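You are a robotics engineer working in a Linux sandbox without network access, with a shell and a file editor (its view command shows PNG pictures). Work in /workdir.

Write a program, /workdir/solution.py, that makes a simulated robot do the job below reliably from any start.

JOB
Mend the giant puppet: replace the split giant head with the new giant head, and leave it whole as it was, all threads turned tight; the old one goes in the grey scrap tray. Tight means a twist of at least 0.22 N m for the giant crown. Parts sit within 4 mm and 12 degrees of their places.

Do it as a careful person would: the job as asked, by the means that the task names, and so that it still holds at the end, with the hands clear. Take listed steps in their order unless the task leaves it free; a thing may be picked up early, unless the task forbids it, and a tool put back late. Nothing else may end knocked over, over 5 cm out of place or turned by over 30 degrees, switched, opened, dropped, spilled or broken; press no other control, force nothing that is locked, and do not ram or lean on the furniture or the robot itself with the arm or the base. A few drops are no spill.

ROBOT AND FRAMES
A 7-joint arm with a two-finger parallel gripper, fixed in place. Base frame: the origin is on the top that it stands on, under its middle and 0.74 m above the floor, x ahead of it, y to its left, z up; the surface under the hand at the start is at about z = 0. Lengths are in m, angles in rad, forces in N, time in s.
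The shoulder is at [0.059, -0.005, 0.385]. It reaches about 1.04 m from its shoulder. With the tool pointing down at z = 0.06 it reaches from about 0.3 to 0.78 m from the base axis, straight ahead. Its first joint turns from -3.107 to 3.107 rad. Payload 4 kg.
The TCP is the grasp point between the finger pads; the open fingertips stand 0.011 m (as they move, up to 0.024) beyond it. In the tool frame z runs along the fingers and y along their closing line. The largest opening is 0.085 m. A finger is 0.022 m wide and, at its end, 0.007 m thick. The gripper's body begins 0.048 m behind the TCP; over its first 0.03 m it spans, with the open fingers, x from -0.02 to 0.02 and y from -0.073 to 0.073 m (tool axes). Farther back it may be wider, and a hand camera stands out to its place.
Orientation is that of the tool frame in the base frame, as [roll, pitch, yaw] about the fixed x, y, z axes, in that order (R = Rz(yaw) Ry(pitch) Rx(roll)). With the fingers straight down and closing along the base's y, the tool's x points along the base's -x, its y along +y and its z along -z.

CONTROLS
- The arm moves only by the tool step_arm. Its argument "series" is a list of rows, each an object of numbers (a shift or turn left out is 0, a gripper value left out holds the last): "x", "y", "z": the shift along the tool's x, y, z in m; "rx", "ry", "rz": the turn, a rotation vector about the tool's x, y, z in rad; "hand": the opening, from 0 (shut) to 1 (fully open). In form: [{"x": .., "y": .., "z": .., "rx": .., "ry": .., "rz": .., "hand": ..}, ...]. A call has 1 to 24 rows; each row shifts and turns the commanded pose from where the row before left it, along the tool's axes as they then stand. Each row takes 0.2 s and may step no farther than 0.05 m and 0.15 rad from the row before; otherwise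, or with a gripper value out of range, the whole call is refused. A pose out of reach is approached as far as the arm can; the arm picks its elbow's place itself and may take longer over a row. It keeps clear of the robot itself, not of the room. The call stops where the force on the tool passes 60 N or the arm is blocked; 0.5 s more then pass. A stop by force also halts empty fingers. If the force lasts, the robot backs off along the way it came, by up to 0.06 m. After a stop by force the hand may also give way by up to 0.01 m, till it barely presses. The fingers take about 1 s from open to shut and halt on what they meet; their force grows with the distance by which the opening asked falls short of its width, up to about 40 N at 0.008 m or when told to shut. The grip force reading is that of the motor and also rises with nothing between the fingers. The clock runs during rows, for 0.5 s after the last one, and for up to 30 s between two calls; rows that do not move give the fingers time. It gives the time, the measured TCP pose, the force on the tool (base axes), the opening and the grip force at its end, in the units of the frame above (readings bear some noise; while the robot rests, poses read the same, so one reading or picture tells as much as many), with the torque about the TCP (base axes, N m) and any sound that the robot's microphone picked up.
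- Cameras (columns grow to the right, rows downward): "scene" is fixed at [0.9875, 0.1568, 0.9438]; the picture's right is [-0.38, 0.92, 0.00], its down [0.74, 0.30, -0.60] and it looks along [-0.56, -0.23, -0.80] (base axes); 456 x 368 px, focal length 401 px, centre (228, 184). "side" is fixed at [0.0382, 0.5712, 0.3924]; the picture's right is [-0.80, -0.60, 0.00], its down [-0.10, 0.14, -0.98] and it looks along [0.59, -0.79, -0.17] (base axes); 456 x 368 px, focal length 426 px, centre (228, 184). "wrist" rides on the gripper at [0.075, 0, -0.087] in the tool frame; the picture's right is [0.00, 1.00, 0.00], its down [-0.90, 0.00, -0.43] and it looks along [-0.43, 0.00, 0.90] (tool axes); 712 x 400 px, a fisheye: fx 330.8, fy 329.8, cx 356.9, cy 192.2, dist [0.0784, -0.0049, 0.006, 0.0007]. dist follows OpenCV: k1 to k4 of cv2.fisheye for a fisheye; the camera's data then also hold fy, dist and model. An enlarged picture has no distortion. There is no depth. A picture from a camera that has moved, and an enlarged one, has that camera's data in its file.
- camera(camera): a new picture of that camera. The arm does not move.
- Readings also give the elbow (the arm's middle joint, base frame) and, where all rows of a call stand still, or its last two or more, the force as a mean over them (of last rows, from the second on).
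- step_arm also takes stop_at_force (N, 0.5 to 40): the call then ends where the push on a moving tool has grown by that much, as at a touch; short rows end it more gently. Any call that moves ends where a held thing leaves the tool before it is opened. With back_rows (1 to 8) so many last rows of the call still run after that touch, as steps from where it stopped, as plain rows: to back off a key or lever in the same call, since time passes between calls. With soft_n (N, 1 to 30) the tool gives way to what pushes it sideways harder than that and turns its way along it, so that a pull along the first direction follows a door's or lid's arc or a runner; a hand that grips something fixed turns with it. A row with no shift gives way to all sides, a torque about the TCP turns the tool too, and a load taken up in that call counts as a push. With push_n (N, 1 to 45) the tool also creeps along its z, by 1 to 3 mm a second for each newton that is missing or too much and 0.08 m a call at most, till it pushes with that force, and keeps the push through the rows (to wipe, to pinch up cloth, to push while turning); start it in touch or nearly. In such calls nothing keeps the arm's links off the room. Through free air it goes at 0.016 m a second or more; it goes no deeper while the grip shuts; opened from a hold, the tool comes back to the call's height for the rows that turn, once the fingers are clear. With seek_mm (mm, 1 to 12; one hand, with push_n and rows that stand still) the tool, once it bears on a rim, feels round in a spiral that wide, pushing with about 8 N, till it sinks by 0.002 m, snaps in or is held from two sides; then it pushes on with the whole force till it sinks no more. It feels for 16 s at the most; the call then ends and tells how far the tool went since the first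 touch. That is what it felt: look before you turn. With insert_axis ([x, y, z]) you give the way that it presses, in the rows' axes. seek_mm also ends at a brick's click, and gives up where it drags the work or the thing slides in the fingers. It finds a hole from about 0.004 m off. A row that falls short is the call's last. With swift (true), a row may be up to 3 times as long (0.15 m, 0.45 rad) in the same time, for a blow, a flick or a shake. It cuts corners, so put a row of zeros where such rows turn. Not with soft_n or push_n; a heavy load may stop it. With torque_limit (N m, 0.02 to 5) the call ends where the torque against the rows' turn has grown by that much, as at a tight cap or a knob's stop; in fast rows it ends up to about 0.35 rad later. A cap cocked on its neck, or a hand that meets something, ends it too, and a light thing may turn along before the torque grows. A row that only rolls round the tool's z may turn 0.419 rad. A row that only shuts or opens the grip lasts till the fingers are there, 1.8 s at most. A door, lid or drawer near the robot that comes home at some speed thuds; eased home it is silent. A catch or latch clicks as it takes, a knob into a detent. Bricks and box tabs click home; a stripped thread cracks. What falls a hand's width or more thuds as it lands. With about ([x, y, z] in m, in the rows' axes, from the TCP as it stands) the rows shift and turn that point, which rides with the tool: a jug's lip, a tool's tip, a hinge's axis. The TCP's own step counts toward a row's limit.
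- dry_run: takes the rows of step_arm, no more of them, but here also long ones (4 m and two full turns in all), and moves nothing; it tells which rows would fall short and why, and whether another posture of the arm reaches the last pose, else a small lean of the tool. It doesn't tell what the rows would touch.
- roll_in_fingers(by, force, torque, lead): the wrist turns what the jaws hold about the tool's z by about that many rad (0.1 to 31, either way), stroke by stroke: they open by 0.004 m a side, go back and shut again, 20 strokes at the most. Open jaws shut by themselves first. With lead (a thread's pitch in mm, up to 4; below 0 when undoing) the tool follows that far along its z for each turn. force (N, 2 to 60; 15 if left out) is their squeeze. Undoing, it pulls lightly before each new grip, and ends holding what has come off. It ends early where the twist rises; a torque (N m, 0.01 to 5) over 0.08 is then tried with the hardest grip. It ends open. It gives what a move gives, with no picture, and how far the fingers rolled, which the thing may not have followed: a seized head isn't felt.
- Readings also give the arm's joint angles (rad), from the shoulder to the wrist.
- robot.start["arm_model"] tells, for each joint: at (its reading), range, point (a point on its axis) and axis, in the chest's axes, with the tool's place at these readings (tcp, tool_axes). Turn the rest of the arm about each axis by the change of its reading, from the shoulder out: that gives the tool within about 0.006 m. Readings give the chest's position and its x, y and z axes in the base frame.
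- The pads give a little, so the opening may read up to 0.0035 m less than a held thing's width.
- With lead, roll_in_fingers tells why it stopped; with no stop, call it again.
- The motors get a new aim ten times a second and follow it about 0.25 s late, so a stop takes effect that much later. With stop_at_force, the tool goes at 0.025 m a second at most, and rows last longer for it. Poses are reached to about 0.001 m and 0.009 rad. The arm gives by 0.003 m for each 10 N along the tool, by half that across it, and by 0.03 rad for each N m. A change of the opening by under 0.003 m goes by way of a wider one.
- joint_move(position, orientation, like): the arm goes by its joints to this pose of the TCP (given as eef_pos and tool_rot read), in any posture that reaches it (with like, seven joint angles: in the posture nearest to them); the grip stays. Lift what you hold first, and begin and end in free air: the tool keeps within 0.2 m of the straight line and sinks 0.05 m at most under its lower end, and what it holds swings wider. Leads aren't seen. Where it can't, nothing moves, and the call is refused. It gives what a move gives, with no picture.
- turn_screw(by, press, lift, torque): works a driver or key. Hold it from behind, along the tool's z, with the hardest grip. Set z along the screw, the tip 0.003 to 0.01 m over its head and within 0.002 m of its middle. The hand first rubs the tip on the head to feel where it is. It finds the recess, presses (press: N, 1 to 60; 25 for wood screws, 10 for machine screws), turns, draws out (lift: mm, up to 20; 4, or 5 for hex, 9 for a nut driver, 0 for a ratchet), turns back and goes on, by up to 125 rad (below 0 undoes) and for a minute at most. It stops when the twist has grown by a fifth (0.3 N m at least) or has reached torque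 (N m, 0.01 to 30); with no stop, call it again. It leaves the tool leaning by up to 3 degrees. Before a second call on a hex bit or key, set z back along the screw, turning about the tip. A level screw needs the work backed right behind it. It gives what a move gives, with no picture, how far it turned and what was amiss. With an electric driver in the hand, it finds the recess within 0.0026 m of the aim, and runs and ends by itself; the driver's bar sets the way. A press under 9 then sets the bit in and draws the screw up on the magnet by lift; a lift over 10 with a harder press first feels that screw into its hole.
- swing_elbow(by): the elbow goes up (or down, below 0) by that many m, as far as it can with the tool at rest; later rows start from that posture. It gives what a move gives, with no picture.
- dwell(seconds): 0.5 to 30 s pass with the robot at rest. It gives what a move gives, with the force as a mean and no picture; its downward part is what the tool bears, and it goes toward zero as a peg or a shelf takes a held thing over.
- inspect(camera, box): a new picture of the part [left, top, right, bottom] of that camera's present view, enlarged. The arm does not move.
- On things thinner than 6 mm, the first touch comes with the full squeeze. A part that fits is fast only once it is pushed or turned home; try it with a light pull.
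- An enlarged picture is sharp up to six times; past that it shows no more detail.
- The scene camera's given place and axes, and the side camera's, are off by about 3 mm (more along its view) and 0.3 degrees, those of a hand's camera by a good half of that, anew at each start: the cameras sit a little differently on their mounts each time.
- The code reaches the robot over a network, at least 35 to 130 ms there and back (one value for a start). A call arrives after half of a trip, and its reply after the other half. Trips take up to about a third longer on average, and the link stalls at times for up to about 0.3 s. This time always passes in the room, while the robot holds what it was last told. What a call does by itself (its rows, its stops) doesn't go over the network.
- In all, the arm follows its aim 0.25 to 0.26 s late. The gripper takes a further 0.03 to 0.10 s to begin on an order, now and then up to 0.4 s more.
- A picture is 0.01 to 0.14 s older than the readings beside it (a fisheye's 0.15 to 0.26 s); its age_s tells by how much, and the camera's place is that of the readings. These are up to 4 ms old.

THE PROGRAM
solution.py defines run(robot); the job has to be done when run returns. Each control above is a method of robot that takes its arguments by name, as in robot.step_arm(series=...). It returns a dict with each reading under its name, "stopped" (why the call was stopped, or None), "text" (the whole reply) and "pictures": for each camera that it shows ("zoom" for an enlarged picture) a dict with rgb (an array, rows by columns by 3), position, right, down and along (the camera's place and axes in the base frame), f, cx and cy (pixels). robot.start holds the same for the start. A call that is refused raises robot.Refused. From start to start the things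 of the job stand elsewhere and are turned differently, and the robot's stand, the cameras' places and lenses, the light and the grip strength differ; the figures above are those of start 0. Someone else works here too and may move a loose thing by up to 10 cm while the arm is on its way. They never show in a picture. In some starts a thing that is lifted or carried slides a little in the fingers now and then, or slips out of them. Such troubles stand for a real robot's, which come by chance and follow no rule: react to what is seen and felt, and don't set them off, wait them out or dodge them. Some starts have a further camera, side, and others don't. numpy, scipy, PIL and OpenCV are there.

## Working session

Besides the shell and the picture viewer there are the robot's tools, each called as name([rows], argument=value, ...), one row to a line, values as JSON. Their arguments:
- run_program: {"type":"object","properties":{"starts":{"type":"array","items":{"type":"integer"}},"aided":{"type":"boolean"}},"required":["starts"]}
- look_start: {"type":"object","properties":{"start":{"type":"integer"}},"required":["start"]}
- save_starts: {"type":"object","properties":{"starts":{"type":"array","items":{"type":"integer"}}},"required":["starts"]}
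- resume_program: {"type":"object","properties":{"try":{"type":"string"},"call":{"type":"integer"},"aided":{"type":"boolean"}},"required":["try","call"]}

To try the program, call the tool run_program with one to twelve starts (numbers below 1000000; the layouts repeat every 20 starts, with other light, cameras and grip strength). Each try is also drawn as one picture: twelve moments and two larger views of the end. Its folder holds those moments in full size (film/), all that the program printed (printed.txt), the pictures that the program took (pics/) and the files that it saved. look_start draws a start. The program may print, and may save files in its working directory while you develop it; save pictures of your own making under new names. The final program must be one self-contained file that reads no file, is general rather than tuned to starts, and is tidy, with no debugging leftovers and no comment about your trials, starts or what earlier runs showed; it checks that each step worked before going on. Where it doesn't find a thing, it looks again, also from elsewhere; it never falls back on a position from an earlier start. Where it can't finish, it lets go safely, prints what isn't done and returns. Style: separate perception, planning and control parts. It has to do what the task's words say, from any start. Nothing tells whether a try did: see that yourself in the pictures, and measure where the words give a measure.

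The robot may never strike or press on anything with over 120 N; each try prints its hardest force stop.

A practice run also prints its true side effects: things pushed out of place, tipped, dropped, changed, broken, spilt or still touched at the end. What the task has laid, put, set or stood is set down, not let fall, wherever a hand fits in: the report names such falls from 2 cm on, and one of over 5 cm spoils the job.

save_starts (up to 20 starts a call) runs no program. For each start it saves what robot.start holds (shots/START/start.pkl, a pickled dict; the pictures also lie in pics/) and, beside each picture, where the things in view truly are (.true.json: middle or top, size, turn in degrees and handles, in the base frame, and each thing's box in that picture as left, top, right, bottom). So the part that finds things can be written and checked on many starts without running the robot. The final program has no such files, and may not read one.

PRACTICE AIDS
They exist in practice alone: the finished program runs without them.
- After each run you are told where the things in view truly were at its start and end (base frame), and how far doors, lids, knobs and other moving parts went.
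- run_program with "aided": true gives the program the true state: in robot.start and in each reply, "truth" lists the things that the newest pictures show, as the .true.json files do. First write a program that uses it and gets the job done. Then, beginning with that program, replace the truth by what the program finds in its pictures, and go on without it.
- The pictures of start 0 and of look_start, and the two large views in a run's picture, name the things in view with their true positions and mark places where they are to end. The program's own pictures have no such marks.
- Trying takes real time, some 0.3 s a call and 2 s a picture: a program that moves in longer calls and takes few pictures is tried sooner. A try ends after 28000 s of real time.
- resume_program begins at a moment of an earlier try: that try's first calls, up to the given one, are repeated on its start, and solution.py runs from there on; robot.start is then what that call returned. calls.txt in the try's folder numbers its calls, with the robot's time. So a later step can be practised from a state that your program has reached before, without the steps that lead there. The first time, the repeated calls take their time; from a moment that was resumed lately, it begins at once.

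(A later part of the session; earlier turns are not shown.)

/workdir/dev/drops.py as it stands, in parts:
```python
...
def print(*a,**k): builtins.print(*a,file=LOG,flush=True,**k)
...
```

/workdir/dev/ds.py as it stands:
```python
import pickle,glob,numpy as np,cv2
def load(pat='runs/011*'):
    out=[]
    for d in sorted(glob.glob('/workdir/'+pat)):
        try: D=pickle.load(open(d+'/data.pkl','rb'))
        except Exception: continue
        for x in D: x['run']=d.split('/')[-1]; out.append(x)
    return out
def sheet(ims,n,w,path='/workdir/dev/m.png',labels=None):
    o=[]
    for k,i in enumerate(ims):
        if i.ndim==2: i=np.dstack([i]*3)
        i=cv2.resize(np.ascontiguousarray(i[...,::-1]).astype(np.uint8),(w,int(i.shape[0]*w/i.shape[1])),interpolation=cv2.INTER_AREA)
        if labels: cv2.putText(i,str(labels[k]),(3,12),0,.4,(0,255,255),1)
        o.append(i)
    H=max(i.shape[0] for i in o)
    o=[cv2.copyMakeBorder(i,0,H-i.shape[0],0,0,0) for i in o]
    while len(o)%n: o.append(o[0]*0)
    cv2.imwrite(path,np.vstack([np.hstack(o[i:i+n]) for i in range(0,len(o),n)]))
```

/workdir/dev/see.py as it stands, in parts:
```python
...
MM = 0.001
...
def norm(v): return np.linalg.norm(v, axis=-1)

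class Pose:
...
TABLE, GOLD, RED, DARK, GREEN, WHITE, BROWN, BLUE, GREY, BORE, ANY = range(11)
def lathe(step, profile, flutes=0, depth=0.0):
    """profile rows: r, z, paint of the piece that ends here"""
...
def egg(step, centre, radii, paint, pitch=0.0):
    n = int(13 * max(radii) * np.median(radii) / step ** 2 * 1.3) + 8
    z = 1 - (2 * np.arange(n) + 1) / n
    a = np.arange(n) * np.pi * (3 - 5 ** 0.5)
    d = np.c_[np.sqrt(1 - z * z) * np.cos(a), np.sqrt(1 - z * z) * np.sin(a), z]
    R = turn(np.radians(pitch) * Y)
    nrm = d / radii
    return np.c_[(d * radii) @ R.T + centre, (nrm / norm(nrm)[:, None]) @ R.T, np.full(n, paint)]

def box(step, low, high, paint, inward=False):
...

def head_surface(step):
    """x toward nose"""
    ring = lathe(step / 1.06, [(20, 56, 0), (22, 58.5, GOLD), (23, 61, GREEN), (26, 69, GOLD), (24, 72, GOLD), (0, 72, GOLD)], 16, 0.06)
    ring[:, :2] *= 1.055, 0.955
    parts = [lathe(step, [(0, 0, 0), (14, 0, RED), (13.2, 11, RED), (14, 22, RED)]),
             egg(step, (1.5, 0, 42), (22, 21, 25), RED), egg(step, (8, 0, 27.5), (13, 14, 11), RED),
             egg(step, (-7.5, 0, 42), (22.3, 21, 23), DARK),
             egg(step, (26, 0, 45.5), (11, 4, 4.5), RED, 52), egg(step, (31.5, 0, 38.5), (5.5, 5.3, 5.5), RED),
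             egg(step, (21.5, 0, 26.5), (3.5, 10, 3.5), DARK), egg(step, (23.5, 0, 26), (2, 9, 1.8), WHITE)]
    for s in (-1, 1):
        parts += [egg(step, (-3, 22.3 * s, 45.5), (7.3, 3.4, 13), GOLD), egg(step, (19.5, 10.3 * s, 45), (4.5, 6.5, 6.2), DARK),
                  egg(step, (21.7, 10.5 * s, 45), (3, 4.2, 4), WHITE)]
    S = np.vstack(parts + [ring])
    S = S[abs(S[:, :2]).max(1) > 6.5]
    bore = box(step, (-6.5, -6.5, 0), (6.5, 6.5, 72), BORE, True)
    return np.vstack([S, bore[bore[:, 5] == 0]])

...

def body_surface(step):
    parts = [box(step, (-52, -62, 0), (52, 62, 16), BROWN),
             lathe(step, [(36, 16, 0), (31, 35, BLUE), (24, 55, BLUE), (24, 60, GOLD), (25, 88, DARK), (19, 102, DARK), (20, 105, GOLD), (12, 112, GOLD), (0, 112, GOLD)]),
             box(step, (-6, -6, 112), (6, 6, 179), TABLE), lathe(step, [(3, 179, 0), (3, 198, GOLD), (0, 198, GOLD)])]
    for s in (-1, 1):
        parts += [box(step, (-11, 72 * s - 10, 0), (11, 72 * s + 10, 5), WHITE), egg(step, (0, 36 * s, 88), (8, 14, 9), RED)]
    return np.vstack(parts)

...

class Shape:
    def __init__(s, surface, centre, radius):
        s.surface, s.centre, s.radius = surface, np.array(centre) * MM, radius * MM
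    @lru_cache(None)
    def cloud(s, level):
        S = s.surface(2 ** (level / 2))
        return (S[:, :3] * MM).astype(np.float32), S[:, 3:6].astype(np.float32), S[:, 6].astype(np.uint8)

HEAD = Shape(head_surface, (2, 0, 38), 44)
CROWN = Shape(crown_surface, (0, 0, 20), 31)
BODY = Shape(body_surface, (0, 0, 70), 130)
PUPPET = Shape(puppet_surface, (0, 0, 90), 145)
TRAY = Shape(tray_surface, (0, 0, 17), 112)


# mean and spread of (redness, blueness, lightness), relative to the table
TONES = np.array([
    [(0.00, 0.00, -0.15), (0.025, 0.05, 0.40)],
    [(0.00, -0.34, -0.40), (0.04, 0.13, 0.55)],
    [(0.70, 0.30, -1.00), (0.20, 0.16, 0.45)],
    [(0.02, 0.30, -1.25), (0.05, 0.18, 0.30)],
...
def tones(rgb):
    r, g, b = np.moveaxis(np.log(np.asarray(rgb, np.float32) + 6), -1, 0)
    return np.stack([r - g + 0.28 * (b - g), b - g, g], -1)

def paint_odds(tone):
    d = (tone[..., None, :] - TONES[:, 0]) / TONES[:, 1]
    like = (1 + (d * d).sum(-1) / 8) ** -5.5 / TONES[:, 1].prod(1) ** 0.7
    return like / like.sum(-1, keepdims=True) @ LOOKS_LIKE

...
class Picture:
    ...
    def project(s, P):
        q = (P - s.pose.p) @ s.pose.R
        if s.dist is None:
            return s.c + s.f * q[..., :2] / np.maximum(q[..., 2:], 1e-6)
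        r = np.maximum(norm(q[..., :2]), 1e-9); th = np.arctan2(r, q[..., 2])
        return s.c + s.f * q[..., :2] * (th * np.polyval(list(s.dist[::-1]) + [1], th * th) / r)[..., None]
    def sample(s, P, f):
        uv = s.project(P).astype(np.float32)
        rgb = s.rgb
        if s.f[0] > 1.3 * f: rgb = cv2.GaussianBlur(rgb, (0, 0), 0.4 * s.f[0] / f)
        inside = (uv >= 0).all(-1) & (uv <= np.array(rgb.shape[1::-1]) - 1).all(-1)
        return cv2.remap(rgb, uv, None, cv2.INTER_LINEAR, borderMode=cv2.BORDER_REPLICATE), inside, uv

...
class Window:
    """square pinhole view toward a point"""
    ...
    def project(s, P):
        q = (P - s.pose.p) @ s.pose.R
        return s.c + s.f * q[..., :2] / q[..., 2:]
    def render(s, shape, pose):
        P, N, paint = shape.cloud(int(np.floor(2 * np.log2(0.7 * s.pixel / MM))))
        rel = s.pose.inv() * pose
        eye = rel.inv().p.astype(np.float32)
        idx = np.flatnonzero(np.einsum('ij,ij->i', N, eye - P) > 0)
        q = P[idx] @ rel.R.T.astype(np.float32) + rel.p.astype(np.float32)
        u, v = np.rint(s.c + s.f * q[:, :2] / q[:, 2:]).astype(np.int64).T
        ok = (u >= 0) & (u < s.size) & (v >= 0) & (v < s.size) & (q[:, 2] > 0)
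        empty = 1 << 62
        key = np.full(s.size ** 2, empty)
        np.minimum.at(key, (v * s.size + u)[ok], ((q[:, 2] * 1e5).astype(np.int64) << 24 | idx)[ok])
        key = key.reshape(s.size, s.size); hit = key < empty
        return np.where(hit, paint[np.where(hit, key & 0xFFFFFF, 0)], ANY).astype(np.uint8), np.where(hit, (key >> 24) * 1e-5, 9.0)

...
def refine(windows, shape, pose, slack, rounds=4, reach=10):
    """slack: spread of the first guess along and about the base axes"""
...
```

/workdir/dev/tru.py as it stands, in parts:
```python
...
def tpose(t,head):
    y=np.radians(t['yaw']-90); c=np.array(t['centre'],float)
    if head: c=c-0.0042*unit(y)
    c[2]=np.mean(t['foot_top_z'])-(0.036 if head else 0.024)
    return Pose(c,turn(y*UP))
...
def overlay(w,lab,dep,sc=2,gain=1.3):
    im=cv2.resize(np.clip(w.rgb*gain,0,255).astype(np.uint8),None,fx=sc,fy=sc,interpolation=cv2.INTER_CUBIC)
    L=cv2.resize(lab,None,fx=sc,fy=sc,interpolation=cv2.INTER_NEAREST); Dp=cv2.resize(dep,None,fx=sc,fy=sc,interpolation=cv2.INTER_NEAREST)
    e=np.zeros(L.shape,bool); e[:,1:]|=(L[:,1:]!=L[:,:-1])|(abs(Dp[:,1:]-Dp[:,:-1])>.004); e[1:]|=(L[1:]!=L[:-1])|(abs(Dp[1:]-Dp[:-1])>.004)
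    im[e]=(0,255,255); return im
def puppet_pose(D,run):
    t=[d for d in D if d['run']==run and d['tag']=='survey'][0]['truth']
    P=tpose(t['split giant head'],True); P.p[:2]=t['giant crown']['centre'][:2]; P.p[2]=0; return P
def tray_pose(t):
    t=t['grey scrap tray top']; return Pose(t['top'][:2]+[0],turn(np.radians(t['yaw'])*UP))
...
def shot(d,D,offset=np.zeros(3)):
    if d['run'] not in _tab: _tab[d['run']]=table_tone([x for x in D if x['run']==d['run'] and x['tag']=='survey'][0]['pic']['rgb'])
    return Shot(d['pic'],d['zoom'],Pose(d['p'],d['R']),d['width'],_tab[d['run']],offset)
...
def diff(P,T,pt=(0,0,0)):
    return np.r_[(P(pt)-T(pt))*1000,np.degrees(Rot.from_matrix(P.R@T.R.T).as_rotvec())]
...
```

View /workdir/dev/m.png

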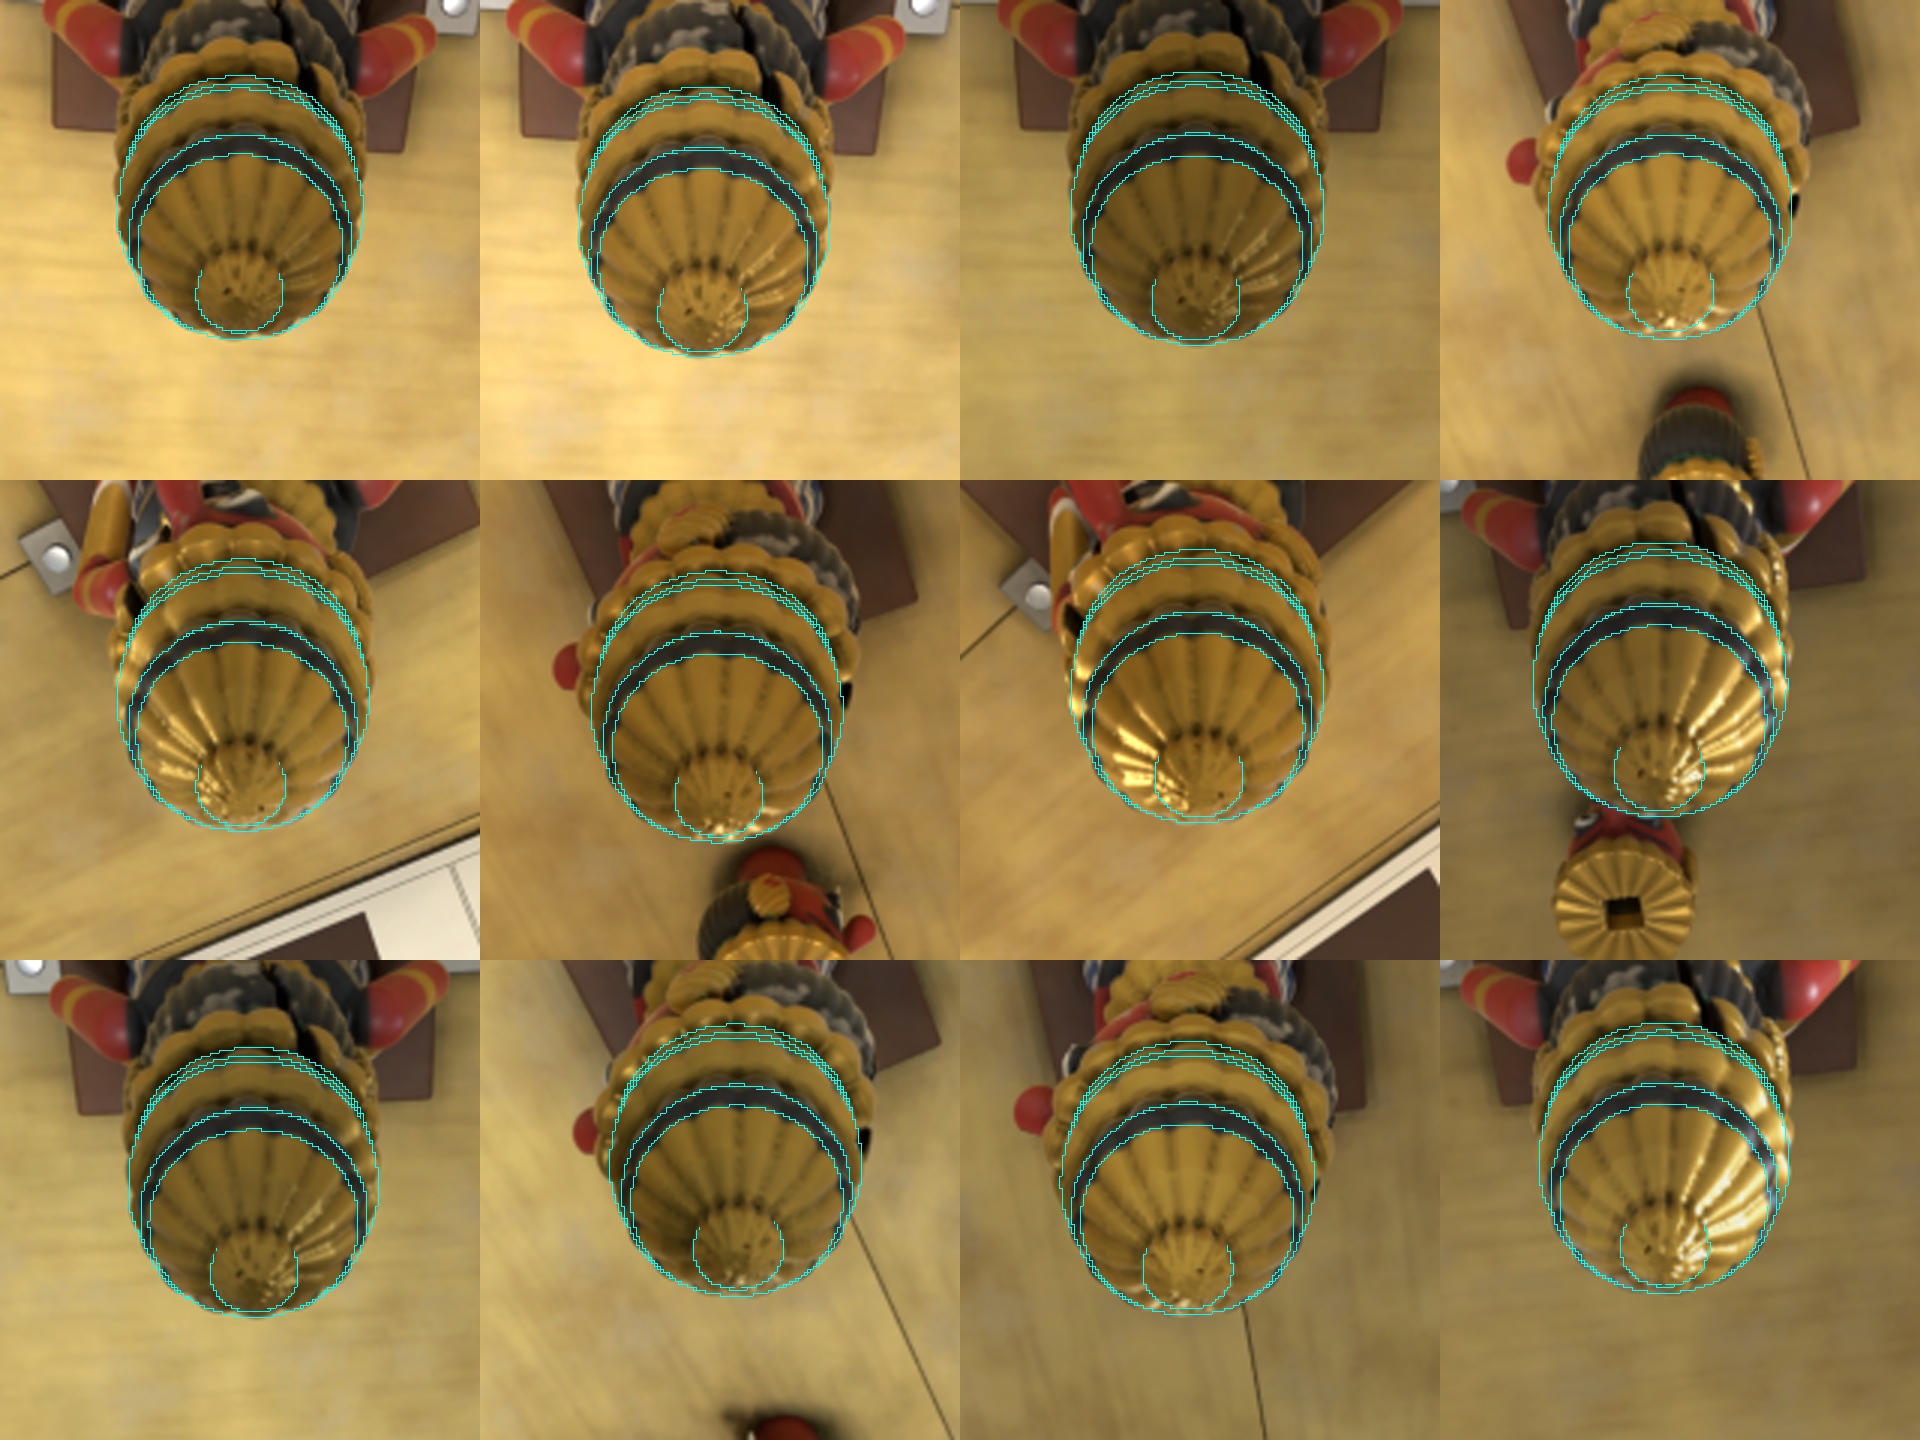

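```bash
cd /workdir/dev; python - <<'E'
s=open('see.py').read()
a=s.index('def head_surface'); b=s.index('def body_surface')
s=s[:a]+'''NECK = np.array([(0, 0, RED), (14, 0, RED), (13.2, 11, RED), (14, 22, RED)], float)
RING = np.array([(20, 56, GOLD), (22, 58.5, GOLD), (23, 61, GREEN), (26, 69, GOLD), (24, 72, GOLD), (0, 72, GOLD)], float)
MISC = np.array([1.055, 0.955, 0.06, 6.5, 52, 62, 16], float)
FEATURES = np.array([
    (1.5, 0, 42, 22, 21, 25, 0, RED), (8, 0, 27.5, 13, 14, 11, 0, RED), (-7.5, 0, 42, 22.3, 21, 23, 0, DARK),
    (26, 0, 45.5, 11, 4, 4.5, 52, RED), (31.5, 0, 38.5, 5.5, 5.3, 5.5, 0, RED),
    (21.5, 0, 26.5, 3.5, 10, 3.5, 0, DARK), (23.5, 0, 26, 2, 9, 1.8, 0, WHITE),
    (-3, 22.3, 45.5, 7.3, 3.4, 13, 0, GOLD), (19.5, 10.3, 45, 4.5, 6.5, 6.2, 0, DARK), (21.7, 10.5, 45, 3, 4.2, 4, 0, WHITE)], float)
CROWN_PROFILE = np.array([(3, 8, BORE), (3, 0, BORE), (21.5, 0, GOLD), (21.5, 4.7, GOLD), (21.5, 7.8, GREEN), (21.5, 14, GOLD), (17, 16, GOLD), (16.5, 17.3, GOLD), (18.2, 24.5, DARK), (16.6, 27.5, DARK),
                        (10.5, 35.5, GOLD), (6, 39, GOLD), (6.5, 43, GOLD), (3.5, 47.5, GOLD), (0, 48, GOLD)], float)

def head_surface(step):
    """x toward nose"""
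    ring = lathe(step / 1.06, RING, 16, MISC[2])
    ring[:, :2] *= MISC[:2]
    parts = [ring, lathe(step, NECK)]
    for x, y, z, a, b, c, pitch, paint in FEATURES:
        parts += [egg(step, (x, side, z), (a, b, c), paint, pitch) for side in {y, -y}]
    S = np.vstack(parts); h = MISC[3]
    S = S[abs(S[:, :2]).max(1) > h]
    bore = box(step, (-h, -h, 0), (h, h, RING[-1, 1]), BORE, True)
    return np.vstack([S, bore[bore[:, 5] == 0]])

def crown_surface(step):
    return lathe(step, CROWN_PROFILE)

'''+s[b:]
s=s.replace("box(step, (-52, -62, 0), (52, 62, 16), BROWN)","box(step, (-MISC[4], -MISC[5], 0), MISC[4:7], BROWN)")
s=s.replace("0.7 * s.pixel","0.71 * s.pixel")
s=s.replace("n = int(13 * max(radii) * np.median(radii) / step ** 2 * 1.3) + 8","n = int(14 * max(radii) * np.median(radii) / step ** 2) + 8")
open('see.py','w').write(s)
E
cat > v5.py <<'E'
from tru import *
D=load('runs/012*')
S=[d for d in D if d['tag'].startswith('drop_near') and d['zoom'] is not None]
print(len(S))
for d in S[::3]: print(d['run'],d['tag'],d['truth'][d['tag'][10:]])
sheet([d['zoom']['rgb'] for d in S],9,210,labels=[d['run'][4:] for d in S])
E
python v5.py
```

```text
27
012_start0 drop_near split giant head {'name': 'split giant head', 'centre': [0.318, 0.068, 0.019], 'size': [0.052, 0.068, 0.072], 'yaw': 55.0, 'tilt': 79, 'foot_top_z': [-0.026, 0.064]}
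012_start11 drop_near giant crown {'name': 'giant crown', 'centre': [0.507, -0.138, 0.024], 'size': [0.044, 0.044, 0.048], 'yaw': -47.0, 'tilt': 0, 'foot_top_z': [0.0, 0.048]}
012_start11 drop_near new giant head {'name': 'new giant head', 'centre': [0.502, 0.008, 0.028], 'size': [0.052, 0.068, 0.072], 'yaw': -152.0, 'tilt': 91, 'foot_top_z': [-0.013, 0.069]}
012_start13 drop_near new giant head {'name': 'new giant head', 'centre': [0.279, -0.151, 0.024], 'size': [0.052, 0.068, 0.072], 'yaw': 82.0, 'tilt': 79, 'foot_top_z': [-0.009, 0.058]}
012_start13 drop_near split giant head {'name': 'split giant head', 'centre': [0.406, -0.02, 0.019], 'size': [0.052, 0.068, 0.072], 'yaw': 101.0, 'tilt': 84, 'foot_top_z': [-0.023, 0.062]}
012_start14 drop_near giant crown {'name': 'giant crown', 'centre': [0.592, -0.189, 0.021], 'size': [0.044, 0.044, 0.048], 'yaw': 148.0, 'tilt': 123, 'foot_top_z': [-0.011, 0.052]}
012_start24 drop_near giant crown {'name': 'giant crown', 'centre': [0.396, 0.007, 0.024], 'size': [0.044, 0.044, 0.048], 'yaw': -105.0, 'tilt': 0, 'foot_top_z': [0.0, 0.048]}
012_start24 drop_near new giant head {'name': 'new giant head', 'centre': [0.322, -0.191, 0.019], 'size': [0.052, 0.068, 0.072], 'yaw': 73.0, 'tilt': 84, 'foot_top_z': [-0.024, 0.062]}
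012_start9 drop_near new giant head {'name': 'new giant head', 'centre': [0.606, 0.007, 0.019], 'size': [0.052, 0.068, 0.072], 'yaw': 157.0, 'tilt': 84, 'foot_top_z': [-0.024, 0.062]}
```

View /workdir/dev/m.png

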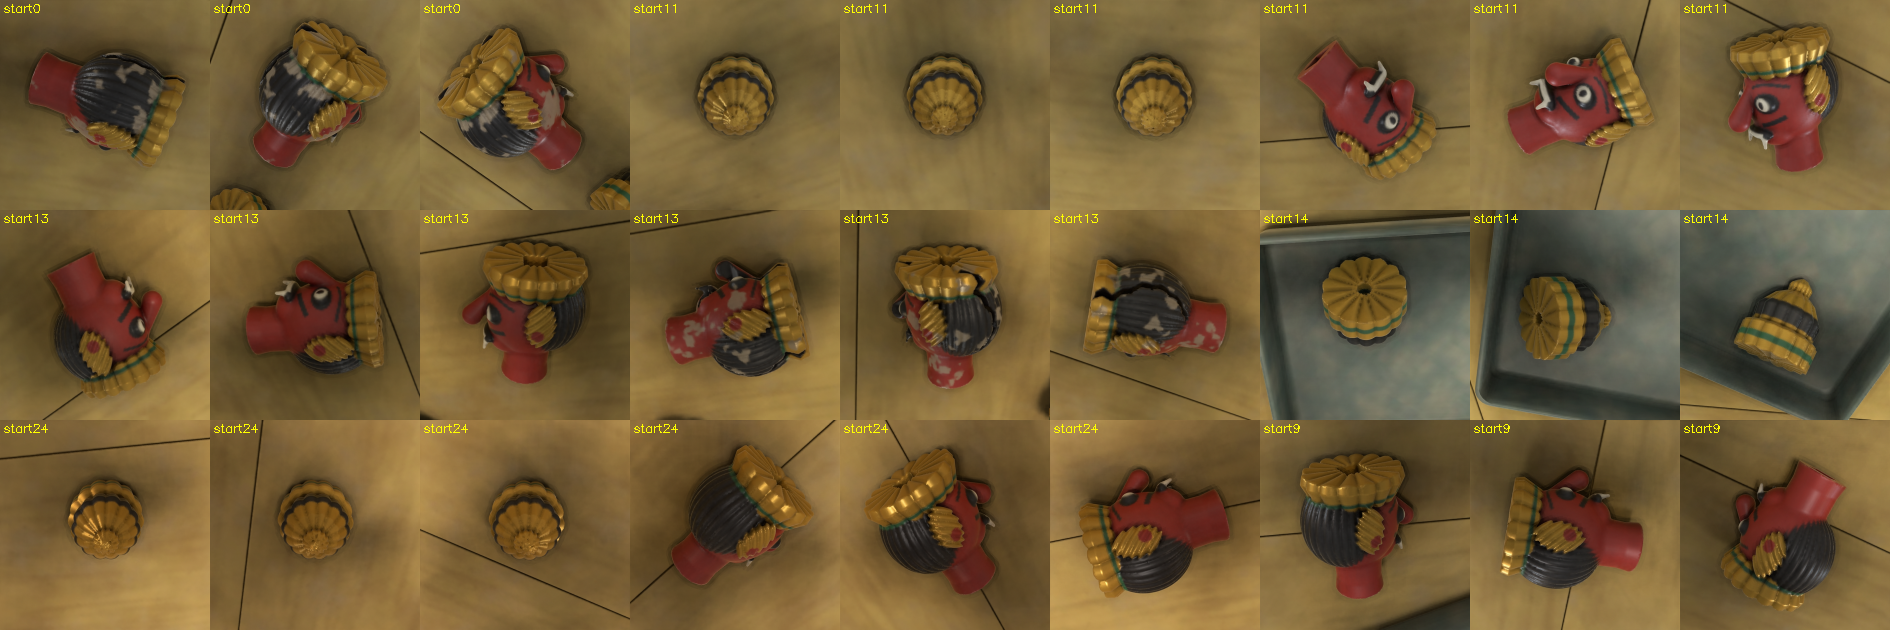

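```bash
cd /workdir/dev; python - <<'E'
s=open('see.py').read()
a=s.index('class Shape'); b=s.index('# mean and spread')
s=s[:a]+'''class Shape:
    def __init__(s, surface, centre, radius, paints, rests):
        s.surface, s.centre, s.radius, s.paints = surface, np.array(centre) * MM, radius * MM, list(paints)
        s.rests = [Rot.from_euler('ZYZ', [yaw, tilt, spin], degrees=True).as_matrix()
                   for tilt, yaws, spins in rests for yaw in yaws for spin in spins]
    @lru_cache(None)
    def cloud(s, level):
        S = s.surface(2 ** (level / 2))
        return (S[:, :3] * MM).astype(np.float32), S[:, 3:6].astype(np.float32), S[:, 6].astype(np.uint8)
    def resting(s, R, floor=0.0):
        return floor - (s.cloud(3)[0] @ R[2]).min()

ROUND = range(0, 360, 15)
HEAD = Shape(head_surface, (2, 0, 38), 44, (GOLD, RED), [(0, ROUND, [0]), (180, ROUND, [0]), (85, ROUND, ROUND[::2])])
CROWN = Shape(crown_surface, (0, 0, 20), 31, (GOLD,), [(0, [0], [0]), (104, ROUND, [0]), (123, ROUND, [0])])
BODY = Shape(body_surface, (0, 0, 70), 130, (BROWN,), [(0, ROUND, [0])])
PUPPET = Shape(puppet_surface, (0, 0, 90), 145, (BROWN,), [(0, ROUND, [0])])
TRAY = Shape(tray_surface, (0, 0, 17), 112, (GREY,), [(0, range(0, 180, 10), [0])])

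'''+s[b:]
s=s.replace('''    def sample(s, P, f):''','''    def ray(s, uv):
        q = (np.asarray(uv, float) - s.c) / s.f
        if s.dist is not None:
            r = max(norm(q), 1e-9); th = r
            for _ in range(8): th = r / np.polyval(list(s.dist[::-1]) + [1], th * th)
            q = q * np.tan(th) / r
        return s.pose.R @ np.r_[q, 1]
    def sample(s, P, f):''')
s+='''

def blobs(shot, shape):
    """rough places on the table of patches with the shape's paints"""
    pic = shot.wide
    odds = paint_odds(tones(cv2.GaussianBlur(pic.rgb, (0, 0), 0.8)) - shot.table)
    mask = ((odds[..., shape.paints].sum(-1) > 0.6) & (shot.hidden == 0)).astype(np.uint8)
    mask = cv2.morphologyEx(cv2.morphologyEx(mask, cv2.MORPH_OPEN, np.ones((2, 2))), cv2.MORPH_CLOSE, np.ones((7, 7)))
    _, _, stats, middles = cv2.connectedComponentsWithStats(mask)
    for area, uv in zip(stats[1:, 4], middles[1:]):
        ray = pic.ray(uv)
        if ray[2] > -0.3 * norm(ray): continue
        p = pic.pose.p + ray * (0.03 - pic.pose.p[2]) / ray[2]
        share = area * (norm(p - pic.pose.p) / pic.f[0] / shape.radius) ** 2
        if 0.05 < share < 6: yield p

def weights(paint):
    body = (paint != ANY).astype(np.uint8)
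    rim = cv2.dilate(body, np.ones((7, 7))) > cv2.dilate(body, np.ones((3, 3)))
    return body, rim

def agreement(window, shape, pose):
    paint, _ = window.render(shape, pose)
    body, rim = weights(paint)
    seen, rim = (body > 0) & window.valid, rim & window.valid
    if not seen.any() or not rim.any(): return 0.0, 0.0, 0.0
    inner = np.mean([window.odds[seen & (paint == k), k].mean() for k in paint[seen][::max(seen.sum() // 50, 1)]])
    ground = [k for k in (TABLE, GREY, BROWN) if k not in shape.paints]
    return inner, window.odds[rim][:, ground].sum(-1).mean(), seen.sum() / body.sum()

def search(shot, shape, place, keep=3):
    """the resting poses near a place that explain the picture best"""
    target = np.r_[place[:2], shape.centre[2] if shape.radius > 0.1 else 0.03]
    w = Window(shot, target, 1.9 * shape.radius, 72)
    gain = (2 * w.odds - 0.8) * w.valid[..., None]
    stray = w.odds[..., [GOLD, RED] + shape.paints[:shape.radius > 0.1]].sum(-1) * w.valid
    pad = 14
    found = []
    for R in shape.rests:
        pose = Pose(np.r_[(target - R @ shape.centre)[:2], shape.resting(R)], R)
        paint = w.render(shape, pose)[0][pad:-pad, pad:-pad]
        score = -cv2.matchTemplate(stray, weights(paint)[1].astype(np.float32), cv2.TM_CCORR)
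        for k in np.unique(paint[paint != ANY]):
            score += cv2.matchTemplate(np.ascontiguousarray(gain[..., k]), (paint == k).astype(np.float32), cv2.TM_CCORR)
        _, best, _, at = cv2.minMaxLoc(score)
        c = pose(shape.centre)
        ray = w.pose.R @ np.r_[(w.project(c) + np.subtract(at, pad) - w.c) / w.f, 1]
        found.append((best, Pose(pose.p + w.pose.p + ray * (c[2] - w.pose.p[2]) / ray[2] - c, R)))
    found.sort(key=lambda f: -f[0])
    return found[:keep]

def find(shot, shape):
    out = []
    for place in blobs(shot, shape):
        best = None
        for score, pose in search(shot, shape, place):
            if score <= 0: continue
            w = Window(shot, pose(shape.centre), 1.35 * shape.radius, 96)
            tilt = 1e-5 if abs(pose.R[2, 2]) > 0.99 else 0.15
            pose = refine([w], shape, pose, [0.01, 0.01, 0.02 * tilt, tilt, tilt, 0.2], 3, 6)
            a = agreement(w, shape, pose)
            if best is None or a[0] * a[1] > best[0][0] * best[0][1]: best = a, pose
        if best: out.append(best)
    return sorted(out, key=lambda b: -b[0][0] * b[0][1])
'''
open('see.py','w').write(s)
E
cat > v6.py <<'E'
from tru import *
import time
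D=load('runs/01[12]*')
np.set_printoptions(precision=2)
for d in [d for d in D if d['tag']=='survey']:
    s=shot(d,D); print(d['run'])
    for nm,sh,T in (('pup',PUPPET,puppet_pose(D,d['run'])),('tray',TRAY,tray_pose(d['truth'])),('head',HEAD,tpose(d['truth']['new giant head'],1))):
        t=time.time(); F=find(s,sh)
        print('  ',nm,round(time.time()-t,1),*[f"{np.array(a)} {diff(P,T).round().astype(int)}" for a,P in F[:1]],'| next',*[np.array(a) for a,P in F[1:3]])
E
python v6.py
```

```text
011_start1
   pup 1.3 [0.67 0.98 1.  ] [ 2 -1  0  0  0  1] | next
   tray 0.5 [0.81 0.98 1.  ] [1 0 0 0 0 0] | next
   head 21.5 [0.76 0.94 1.  ] [ 5  0  0  0  0 -1] | next [0.82 0.51 1.  ] [0.85 0.36 0.09]
011_start10
   pup 1.7 [0.71 0.97 1.  ] [   2   -1    0    0    0 -179] | next [0. 0. 0.]
   tray 0.5 [0.84 0.98 1.  ] [   4    0    0    0    0 -180] | next
   head 28.1 [0.81 0.9  1.  ] [ 2 -1  0  0  0  0] | next [0.55 0.93 0.06] [0.79 0.37 1.  ]
011_start12
   pup 1.9 [0.67 0.98 1.  ] [ 0  1  0  0  0 -2] | next [0.72 0.03 0.04]
   tray 0.7 [0.87 0.98 1.  ] [1 0 0 0 0 0] | next
   head 22.3 [0.71 0.94 1.  ] [-1  0  0  0  0 -1] | next [0.7  0.53 1.  ] [0.45 0.21 0.88]
011_start15
   pup 1.1 [0.64 0.95 1.  ] [ 2 -1  0  0  0 -1] | next [0.67 0.06 0.4 ]
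   tray 0.5 [0.86 0.98 1.  ] [1 1 0 0 0 0] | next
   head 36.9 [0.78 0.97 1.  ] [ 4 -2  0  0  0 -5] | next [0.77 0.26 1.  ] [0. 0. 0.]
011_start16
   pup 1.4 [0.64 0.98 1.  ] [  3   0   0   0   0 179] | next [0.64 0.58 0.08]
   tray 0.6 [0.85 0.98 1.  ] [  3  -2   0   0   0 179] | next
   head 23.1 [0.67 0.93 1.  ] [4 0 0 0 0 0] | next [0.64 0.46 0.07] [0.72 0.29 1.  ]
011_start17
   pup 2.1 [0.68 0.98 1.  ] [-1  4  0  0  0  1] | next [0.47 0.47 0.26] [0.86 0.   0.19]
   tray 0.6 [0.84 0.98 1.  ] [ 0  4  0  0  0 -1] | next
   head 34.7 [0.73 0.96 1.  ] [-1  4  0  0  0 -3] | next [0.65 0.52 1.  ] [0.63 0.47 0.23]
011_start2
   pup 1.0 [0.64 0.98 1.  ] [-1 -1  0  0  0  1] | next
   tray 0.5 [0.84 0.97 1.  ] [-1 -1  0  0  0  0] | next
   head 17.7 [0.79 0.92 1.  ] [-3 -2  0  0  0  1] | next [0.67 0.46 1.  ]
011_start3
   pup 1.1 [0.69 0.97 1.  ] [ 1 -3  0  0  0  1] | next
   tray 0.5 [0.84 0.98 1.  ] [ 1 -1  0  0  0  0] | next
   head 20.3 [0.8  0.96 1.  ] [ 2 -5  0  0  0 -5] | next [0.74 0.18 1.  ]
011_start4
   pup 1.7 [0.65 0.98 1.  ] [-1  1  0  0  0  1] | next [0.65 0.97 1.  ] [0.74 0.07 0.11]
   tray 0.5 [0.86 0.98 1.  ] [  0   1   0   0   0 180] | next
   head 21.5 [0.81 0.96 1.  ] [0 1 0 0 0 2] | next [0.64 0.32 1.  ]
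011_start6
   pup 1.1 [0.67 0.96 0.96] [-1 -3  0  0  0  1] | next [0. 0. 0.]
   tray 0.5 [0.79 0.97 1.  ] [-2 -5  0  0  0  0] | next
   head 22.5 [0.74 0.92 0.98] [ 1 -6  0  0  0 -3] | next [0.71 0.33 0.98] [0.47 0.24 0.11]
011_start7
   pup 0.8 [0.66 0.98 1.  ] [   1    0    0    0    0 -179] | next
   tray 0.5 [0.86 0.98 1.  ] [  2  -1   0   0   0 180] | next
   head 16.1 [0.81 0.93 1.  ] [ 0 -2  0  0  0 -1] | next [0.54 0.6  1.  ]
011_start8
   pup 0.7 [0.67 0.98 1.  ] [   0   -1    0    0    0 -179] | next
   tray 0.4 [0.83 0.97 1.  ] [ 2 -1  0  0  0 -1] | next
   head 19.3 [0.76 0.9  1.  ] [ 1 -2  0  0  0 -1] | next [0.7  0.69 1.  ]
012_start0
   pup 1.5 [0.67 0.97 1.  ] [ 2  1  0  0  0 -1] | next [0.76 0.   0.26]
   tray 0.5 [0.88 0.98 1.  ] [   5    0    0    0    0 -179] | next
   head 37.9 [0.8  0.97 1.  ] [ 1  1  0  0  0 -2] | next [0.68 0.62 1.  ] [0.38 0.15 0.54]
012_start11
   pup 1.0 [0.64 0.98 1.  ] [ 1  0  0  0  0 -1] | next
   tray 0.5 [0.85 0.98 1.  ] [   3   -2    0    0    0 -180] | next
   head 24.5 [0.73 0.95 1.  ] [ 2 -2  0  0  0  2] | next [0.66 0.48 1.  ] [0.65 0.48 1.  ]
012_start13
   pup 1.0 [0.62 0.98 1.  ] [ 1  1  0  0  0 -2] | next [0.65 0.17 0.13]
   tray 0.4 [0.84 0.98 1.  ] [-1  1  0  0  0  1] | next
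   head 18.5 [0.71 0.95 1.  ] [ 4  1  0  0  0 -2] | next [0.63 0.53 1.  ] [0. 0. 0.]
012_start14
   pup 1.0 [0.66 0.98 1.  ] [-1  0  0  0  0  1] | next [0.66 0.98 1.  ]
   tray 0.4 [0.85 0.98 1.  ] [1 1 0 0 0 0] | next
   head 24.3 [0.76 0.95 1.  ] [0 0 0 0 0 1] | next [0.68 0.51 1.  ] [0.51 0.56 0.22]
012_start18
   pup 0.8 [0.66 0.97 1.  ] [ 1 -1  0  0  0 -2] | next [0.48 0.09 0.1 ]
   tray 0.4 [0.87 0.97 1.  ] [  0  -1   0   0   0 179] | next
   head 16.4 [0.74 0.95 1.  ] [ 0  1  0  0  0 -1] | next [0.64 0.53 1.  ] [0.4  0.32 0.98]
012_start19
   pup 0.8 [0.63 0.98 0.71] [ 0  2  0  0  0 -1] | next
   tray 0.4 [0.81 0.98 1.  ] [-2 -3  0  0  0  1] | next
   head 18.0 [0.81 0.94 1.  ] [  0  -2   0   0   0 -10] | next [0.77 0.64 0.36] [0.52 0.38 0.82]
012_start24
   pup 1.2 [0.69 0.98 1.  ] [ 0  0  0  0  0 -1] | next [0.74 0.05 0.17]
   tray 0.4 [0.87 0.98 1.  ] [  2   0   0   0   0 180] | next
   head 24.5 [0.73 0.97 1.  ] [ 1  0  0  0  0 -2] | next [0.81 0.45 1.  ] [0. 0. 0.]
012_start9
   pup 0.8 [0.68 0.98 1.  ] [-1  1  0  0  0 -1] | next
   tray 0.4 [0.83 0.98 0.98] [  -3    1    0    0    0 -179] | next
   head 21.8 [0.79 0.92 1.  ] [0 0 0 0 0 3] | next [0.65 0.66 1.  ]
```

```bash
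cd /workdir/dev; python - <<'E'
s=open('see.py').read()
s=s.replace('''        if 0.05 < share < 6: yield p
''','''        if not 0.05 < share < 6: continue
        w = Window(shot, p, 1.6 * shape.radius, 24)
        rim = w.valid & (np.hypot(*(np.indices(w.valid.shape) - w.c)) > 9)
        if rim.any() and w.odds[rim][:, [TABLE, GREY, BROWN]].sum(-1).mean() > 0.55: yield p
''')
open('see.py','w').write(s)
E
cat > v6.py <<'E'
from tru import *
import time,pickle
D=load('runs/012*')
np.set_printoptions(precision=2)
ims=[]; out={}
for i,d in enumerate(D):
    if not d['tag'].startswith(('drop_survey','drop_near')): continue
    name=d['tag'].split(' ',1)[1]; sh=HEAD if 'head' in name else CROWN; t=d['truth'][name]
    s=shot(d,D); t0=time.time(); F=find(s,sh); cen=(0.0042,0,0.036) if sh is HEAD else (0,0,0.024)
    F2=[(a,P) for a,P in F if norm(P(cen)-t['centre'])<0.03]
    print(d['run'],d['tag'],t['centre'],t['tilt'],round(time.time()-t0,1),*[f"{np.array(a)} {((P(cen)-t['centre'])*1000).round()} tilt {np.degrees(np.arccos(P.R[2,2])):.0f}" for a,P in F2[:1]],'| other',*[round(a[0]*a[1],2) for a,P in F if norm(P(cen)-t['centre'])>0.03 and a[2]>.5][:4])
    if F2:
        P=F2[0][1]; w=Window(s,P(sh.centre),0.055,105); ims.append(overlay(w,*w.render(sh,P))); out[d['run'],d['tag'],tuple(d['p'])]=P
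pickle.dump(out,open('lying.pkl','wb'))
sheet(ims,9,210)
E
python v6.py
```

```text
012_start0 drop_survey giant crown [0.223, 0.084, 0.017] 123 1.7 [0.74 0.94 1.  ] [-1. -1. -2.] tilt 119 | other 0.36 0.26
012_start0 drop_survey new giant head [0.721, -0.038, 0.019] 84 6.6 [0.6  0.92 1.  ] [3. 1. 4.] tilt 87 | other 0.3
012_start0 drop_survey split giant head [0.318, 0.068, 0.019] 79 12.5 [0.65 0.91 1.  ] [-0.  3.  2.] tilt 82 | other 0.54 0.53 0.36
012_start0 drop_near split giant head [0.318, 0.068, 0.019] 79 6.0 [0.66 0.94 1.  ] [-3.  1.  1.] tilt 86 | other
012_start0 drop_near split giant head [0.318, 0.068, 0.019] 79 5.1 [0.69 0.96 1.  ] [1. 1. 1.] tilt 82 | other 0.37
012_start0 drop_near split giant head [0.318, 0.068, 0.019] 79 4.6 [0.79 0.93 1.  ] [ 1. -2.  2.] tilt 82 | other
012_start11 drop_survey giant crown [0.507, -0.138, 0.024] 0 1.7 [0.74 0.93 1.  ] [ 2.  1. -0.] tilt 0 | other 0.37 0.16
012_start11 drop_near giant crown [0.507, -0.138, 0.024] 0 1.5 [0.81 0.96 1.  ] [ 1.  1. -0.] tilt 0 | other 0.18
012_start11 drop_near giant crown [0.507, -0.138, 0.024] 0 1.5 [0.83 0.94 1.  ] [ 1.  0. -0.] tilt 0 | other 0.05
012_start11 drop_near giant crown [0.507, -0.138, 0.024] 0 1.7 [0.75 0.95 1.  ] [ 1. -1. -0.] tilt 0 | other
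012_start11 drop_survey new giant head [0.502, 0.008, 0.028] 91 8.5 [0.69 0.92 1.  ] [ 2.  1. -1.] tilt 92 | other 0.37 0.2
012_start11 drop_near new giant head [0.502, 0.008, 0.028] 91 6.5 [0.82 0.93 1.  ] [ 1.  0. -2.] tilt 92 | other
012_start11 drop_near new giant head [0.502, 0.008, 0.028] 91 4.3 [0.76 0.94 1.  ] [ 2.  0. -1.] tilt 91 | other
012_start11 drop_near new giant head [0.502, 0.008, 0.028] 91 2.4 [0.81 0.95 1.  ] [ 1. -1. -1.] tilt 92 | other
012_start11 drop_survey split giant head [0.558, -0.432, 0.036] 180 10.2 [0.59 0.74 1.  ] [ 1.  2. -0.] tilt 180 | other 0.58 0.2
012_start13 drop_survey giant crown [0.384, -0.082, 0.017] 123 1.4 [0.72 0.93 1.  ] [-1.  3. -1.] tilt 117 | other 0.3
012_start13 drop_survey new giant head [0.279, -0.151, 0.024] 79 6.5 [0.71 0.91 1.  ] [2. 1. 0.] tilt 81 | other 0.16
012_start13 drop_near new giant head [0.279, -0.151, 0.024] 79 5.5 [0.83 0.89 1.  ] [-1. -1. -2.] tilt 84 | other 0.24
012_start13 drop_near new giant head [0.279, -0.151, 0.024] 79 11.2 [0.8  0.83 1.  ] [ 1.  1. -0.] tilt 81 | other
012_start13 drop_near new giant head [0.279, -0.151, 0.024] 79 14.2 [0.82 0.89 1.  ] [ 3.  2. -2.] tilt 80 | other 0.21 0.2
012_start13 drop_survey split giant head [0.406, -0.02, 0.019] 84 18.0 [0.57 0.91 1.  ] [-0.  2.  2.] tilt 89 | other 0.59 0.24
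012_start13 drop_near split giant head [0.406, -0.02, 0.019] 84 12.3 [0.67 0.87 1.  ] [-1. -1. -1.] tilt 85 | other 0.44 0.22
012_start13 drop_near split giant head [0.406, -0.02, 0.019] 84 20.3 [0.65 0.94 1.  ] [-2.  3. -0.] tilt 84 | other 0.17 0.17 0.15 0.11
012_start13 drop_near split giant head [0.406, -0.02, 0.019] 84 13.1 [0.66 0.87 1.  ] [ 1.  3. -1.] tilt 84 | other 0.55
012_start14 drop_survey giant crown [0.592, -0.189, 0.021] 123 2.3 [0.62 0.66 1.  ] [ 0.  2. -6.] tilt 122 | other 0.36 0.21
012_start14 drop_near giant crown [0.592, -0.189, 0.021] 123 1.5 [0.82 0.78 1.  ] [ 1. -2. -5.] tilt 123 | other
012_start14 drop_near giant crown [0.592, -0.189, 0.021] 123 0.8 [0.79 0.76 1.  ] [-2.  0. -5.] tilt 123 | other
012_start14 drop_near giant crown [0.592, -0.189, 0.021] 123 2.8 [0.73 0.79 1.  ] [-1.  1. -3.] tilt 123 | other 0.34
012_start14 drop_survey new giant head [0.751, 0.042, 0.026] 80 15.8 [0.81 0.57 1.  ] [1. 0. 5.] tilt 82 | other 0.41
012_start14 drop_survey split giant head [0.497, -0.387, 0.027] 89 15.4 [0.69 0.9  1.  ] [0. 0. 4.] tilt 91 | other 0.43 0.21
012_start18 drop_survey giant crown [0.724, -0.015, 0.024] 0 1.1 [0.65 0.97 1.  ] [-1. -0. -0.] tilt 0 | other 0.38
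012_start18 drop_survey new giant head [1.1, 0.34, -0.714] 80 5.2 | other 0.19
012_start18 drop_survey split giant head [0.829, -0.412, 0.027] 89 12.6 [0.63 0.96 0.06] [-14.  -2.   2.] tilt 85 | other 0.23
012_start19 drop_survey giant crown [0.368, -0.127, 0.024] 0 1.3 [0.76 0.98 1.  ] [-1.  2. -0.] tilt 0 | other 0.33
012_start19 drop_survey new giant head [0.265, -0.079, 0.028] 91 17.5 [0.82 0.8  1.  ] [-3.  2. -1.] tilt 91 | other
012_start19 drop_survey split giant head [0.693, -0.564, 0.019] 84 12.6 [0.57 0.84 0.45] [-0.  5.  3.] tilt 86 | other 0.71 0.26
012_start24 drop_survey giant crown [0.396, 0.007, 0.024] 0 1.9 [0.76 0.98 1.  ] [ 0.  0. -0.] tilt 0 | other 0.39 0.22
012_start24 drop_near giant crown [0.396, 0.007, 0.024] 0 1.5 [0.86 0.95 1.  ] [-0. -1. -0.] tilt 0 | other 0.24
012_start24 drop_near giant crown [0.396, 0.007, 0.024] 0 2.0 [0.85 0.95 1.  ] [-1. -0. -0.] tilt 0 | other
012_start24 drop_near giant crown [0.396, 0.007, 0.024] 0 2.2 [0.84 0.93 1.  ] [-1.  1. -0.] tilt 0 | other
012_start24 drop_survey new giant head [0.322, -0.191, 0.019] 84 11.3 [0.69 0.86 0.61] [6. 3. 2.] tilt 83 | other 0.28
012_start24 drop_near new giant head [0.322, -0.191, 0.019] 84 12.3 [0.85 0.74 1.  ] [ 0. -1. -0.] tilt 85 | other
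012_start24 drop_near new giant head [0.322, -0.191, 0.019] 84 13.5 [0.85 0.9  1.  ] [-1. -1. -0.] tilt 85 | other
012_start24 drop_near new giant head [0.322, -0.191, 0.019] 84 14.2 [0.8  0.88 1.  ] [-0. -2.  2.] tilt 88 | other 0.17 0.15
012_start24 drop_survey split giant head [0.577, -0.135, 0.027] 89 18.6 [0.72 0.91 1.  ] [-1. -0. -0.] tilt 87 | other 0.7 0.25
012_start9 drop_survey giant crown [0.714, 0.084, 0.024] 0 1.6 [0.63 0.98 1.  ] [-3.  1. -0.] tilt 0 | other 0.31
012_start9 drop_survey new giant head [0.606, 0.007, 0.019] 84 10.8 [0.68 0.92 1.  ] [-2.  2.  4.] tilt 83 | other
012_start9 drop_near new giant head [0.606, 0.007, 0.019] 84 4.7 [0.81 0.87 1.  ] [-2. -1. -1.] tilt 85 | other
012_start9 drop_near new giant head [0.606, 0.007, 0.019] 84 5.5 [0.79 0.76 1.  ] [-1.  1. -0.] tilt 85 | other
012_start9 drop_near new giant head [0.606, 0.007, 0.019] 84 6.2 [0.76 0.87 1.  ] [1. 1. 0.] tilt 89 | other 0.42
012_start9 drop_survey split giant head [1.035, -0.132, 0.019] 84 8.2 | other 0.61 0.23
```

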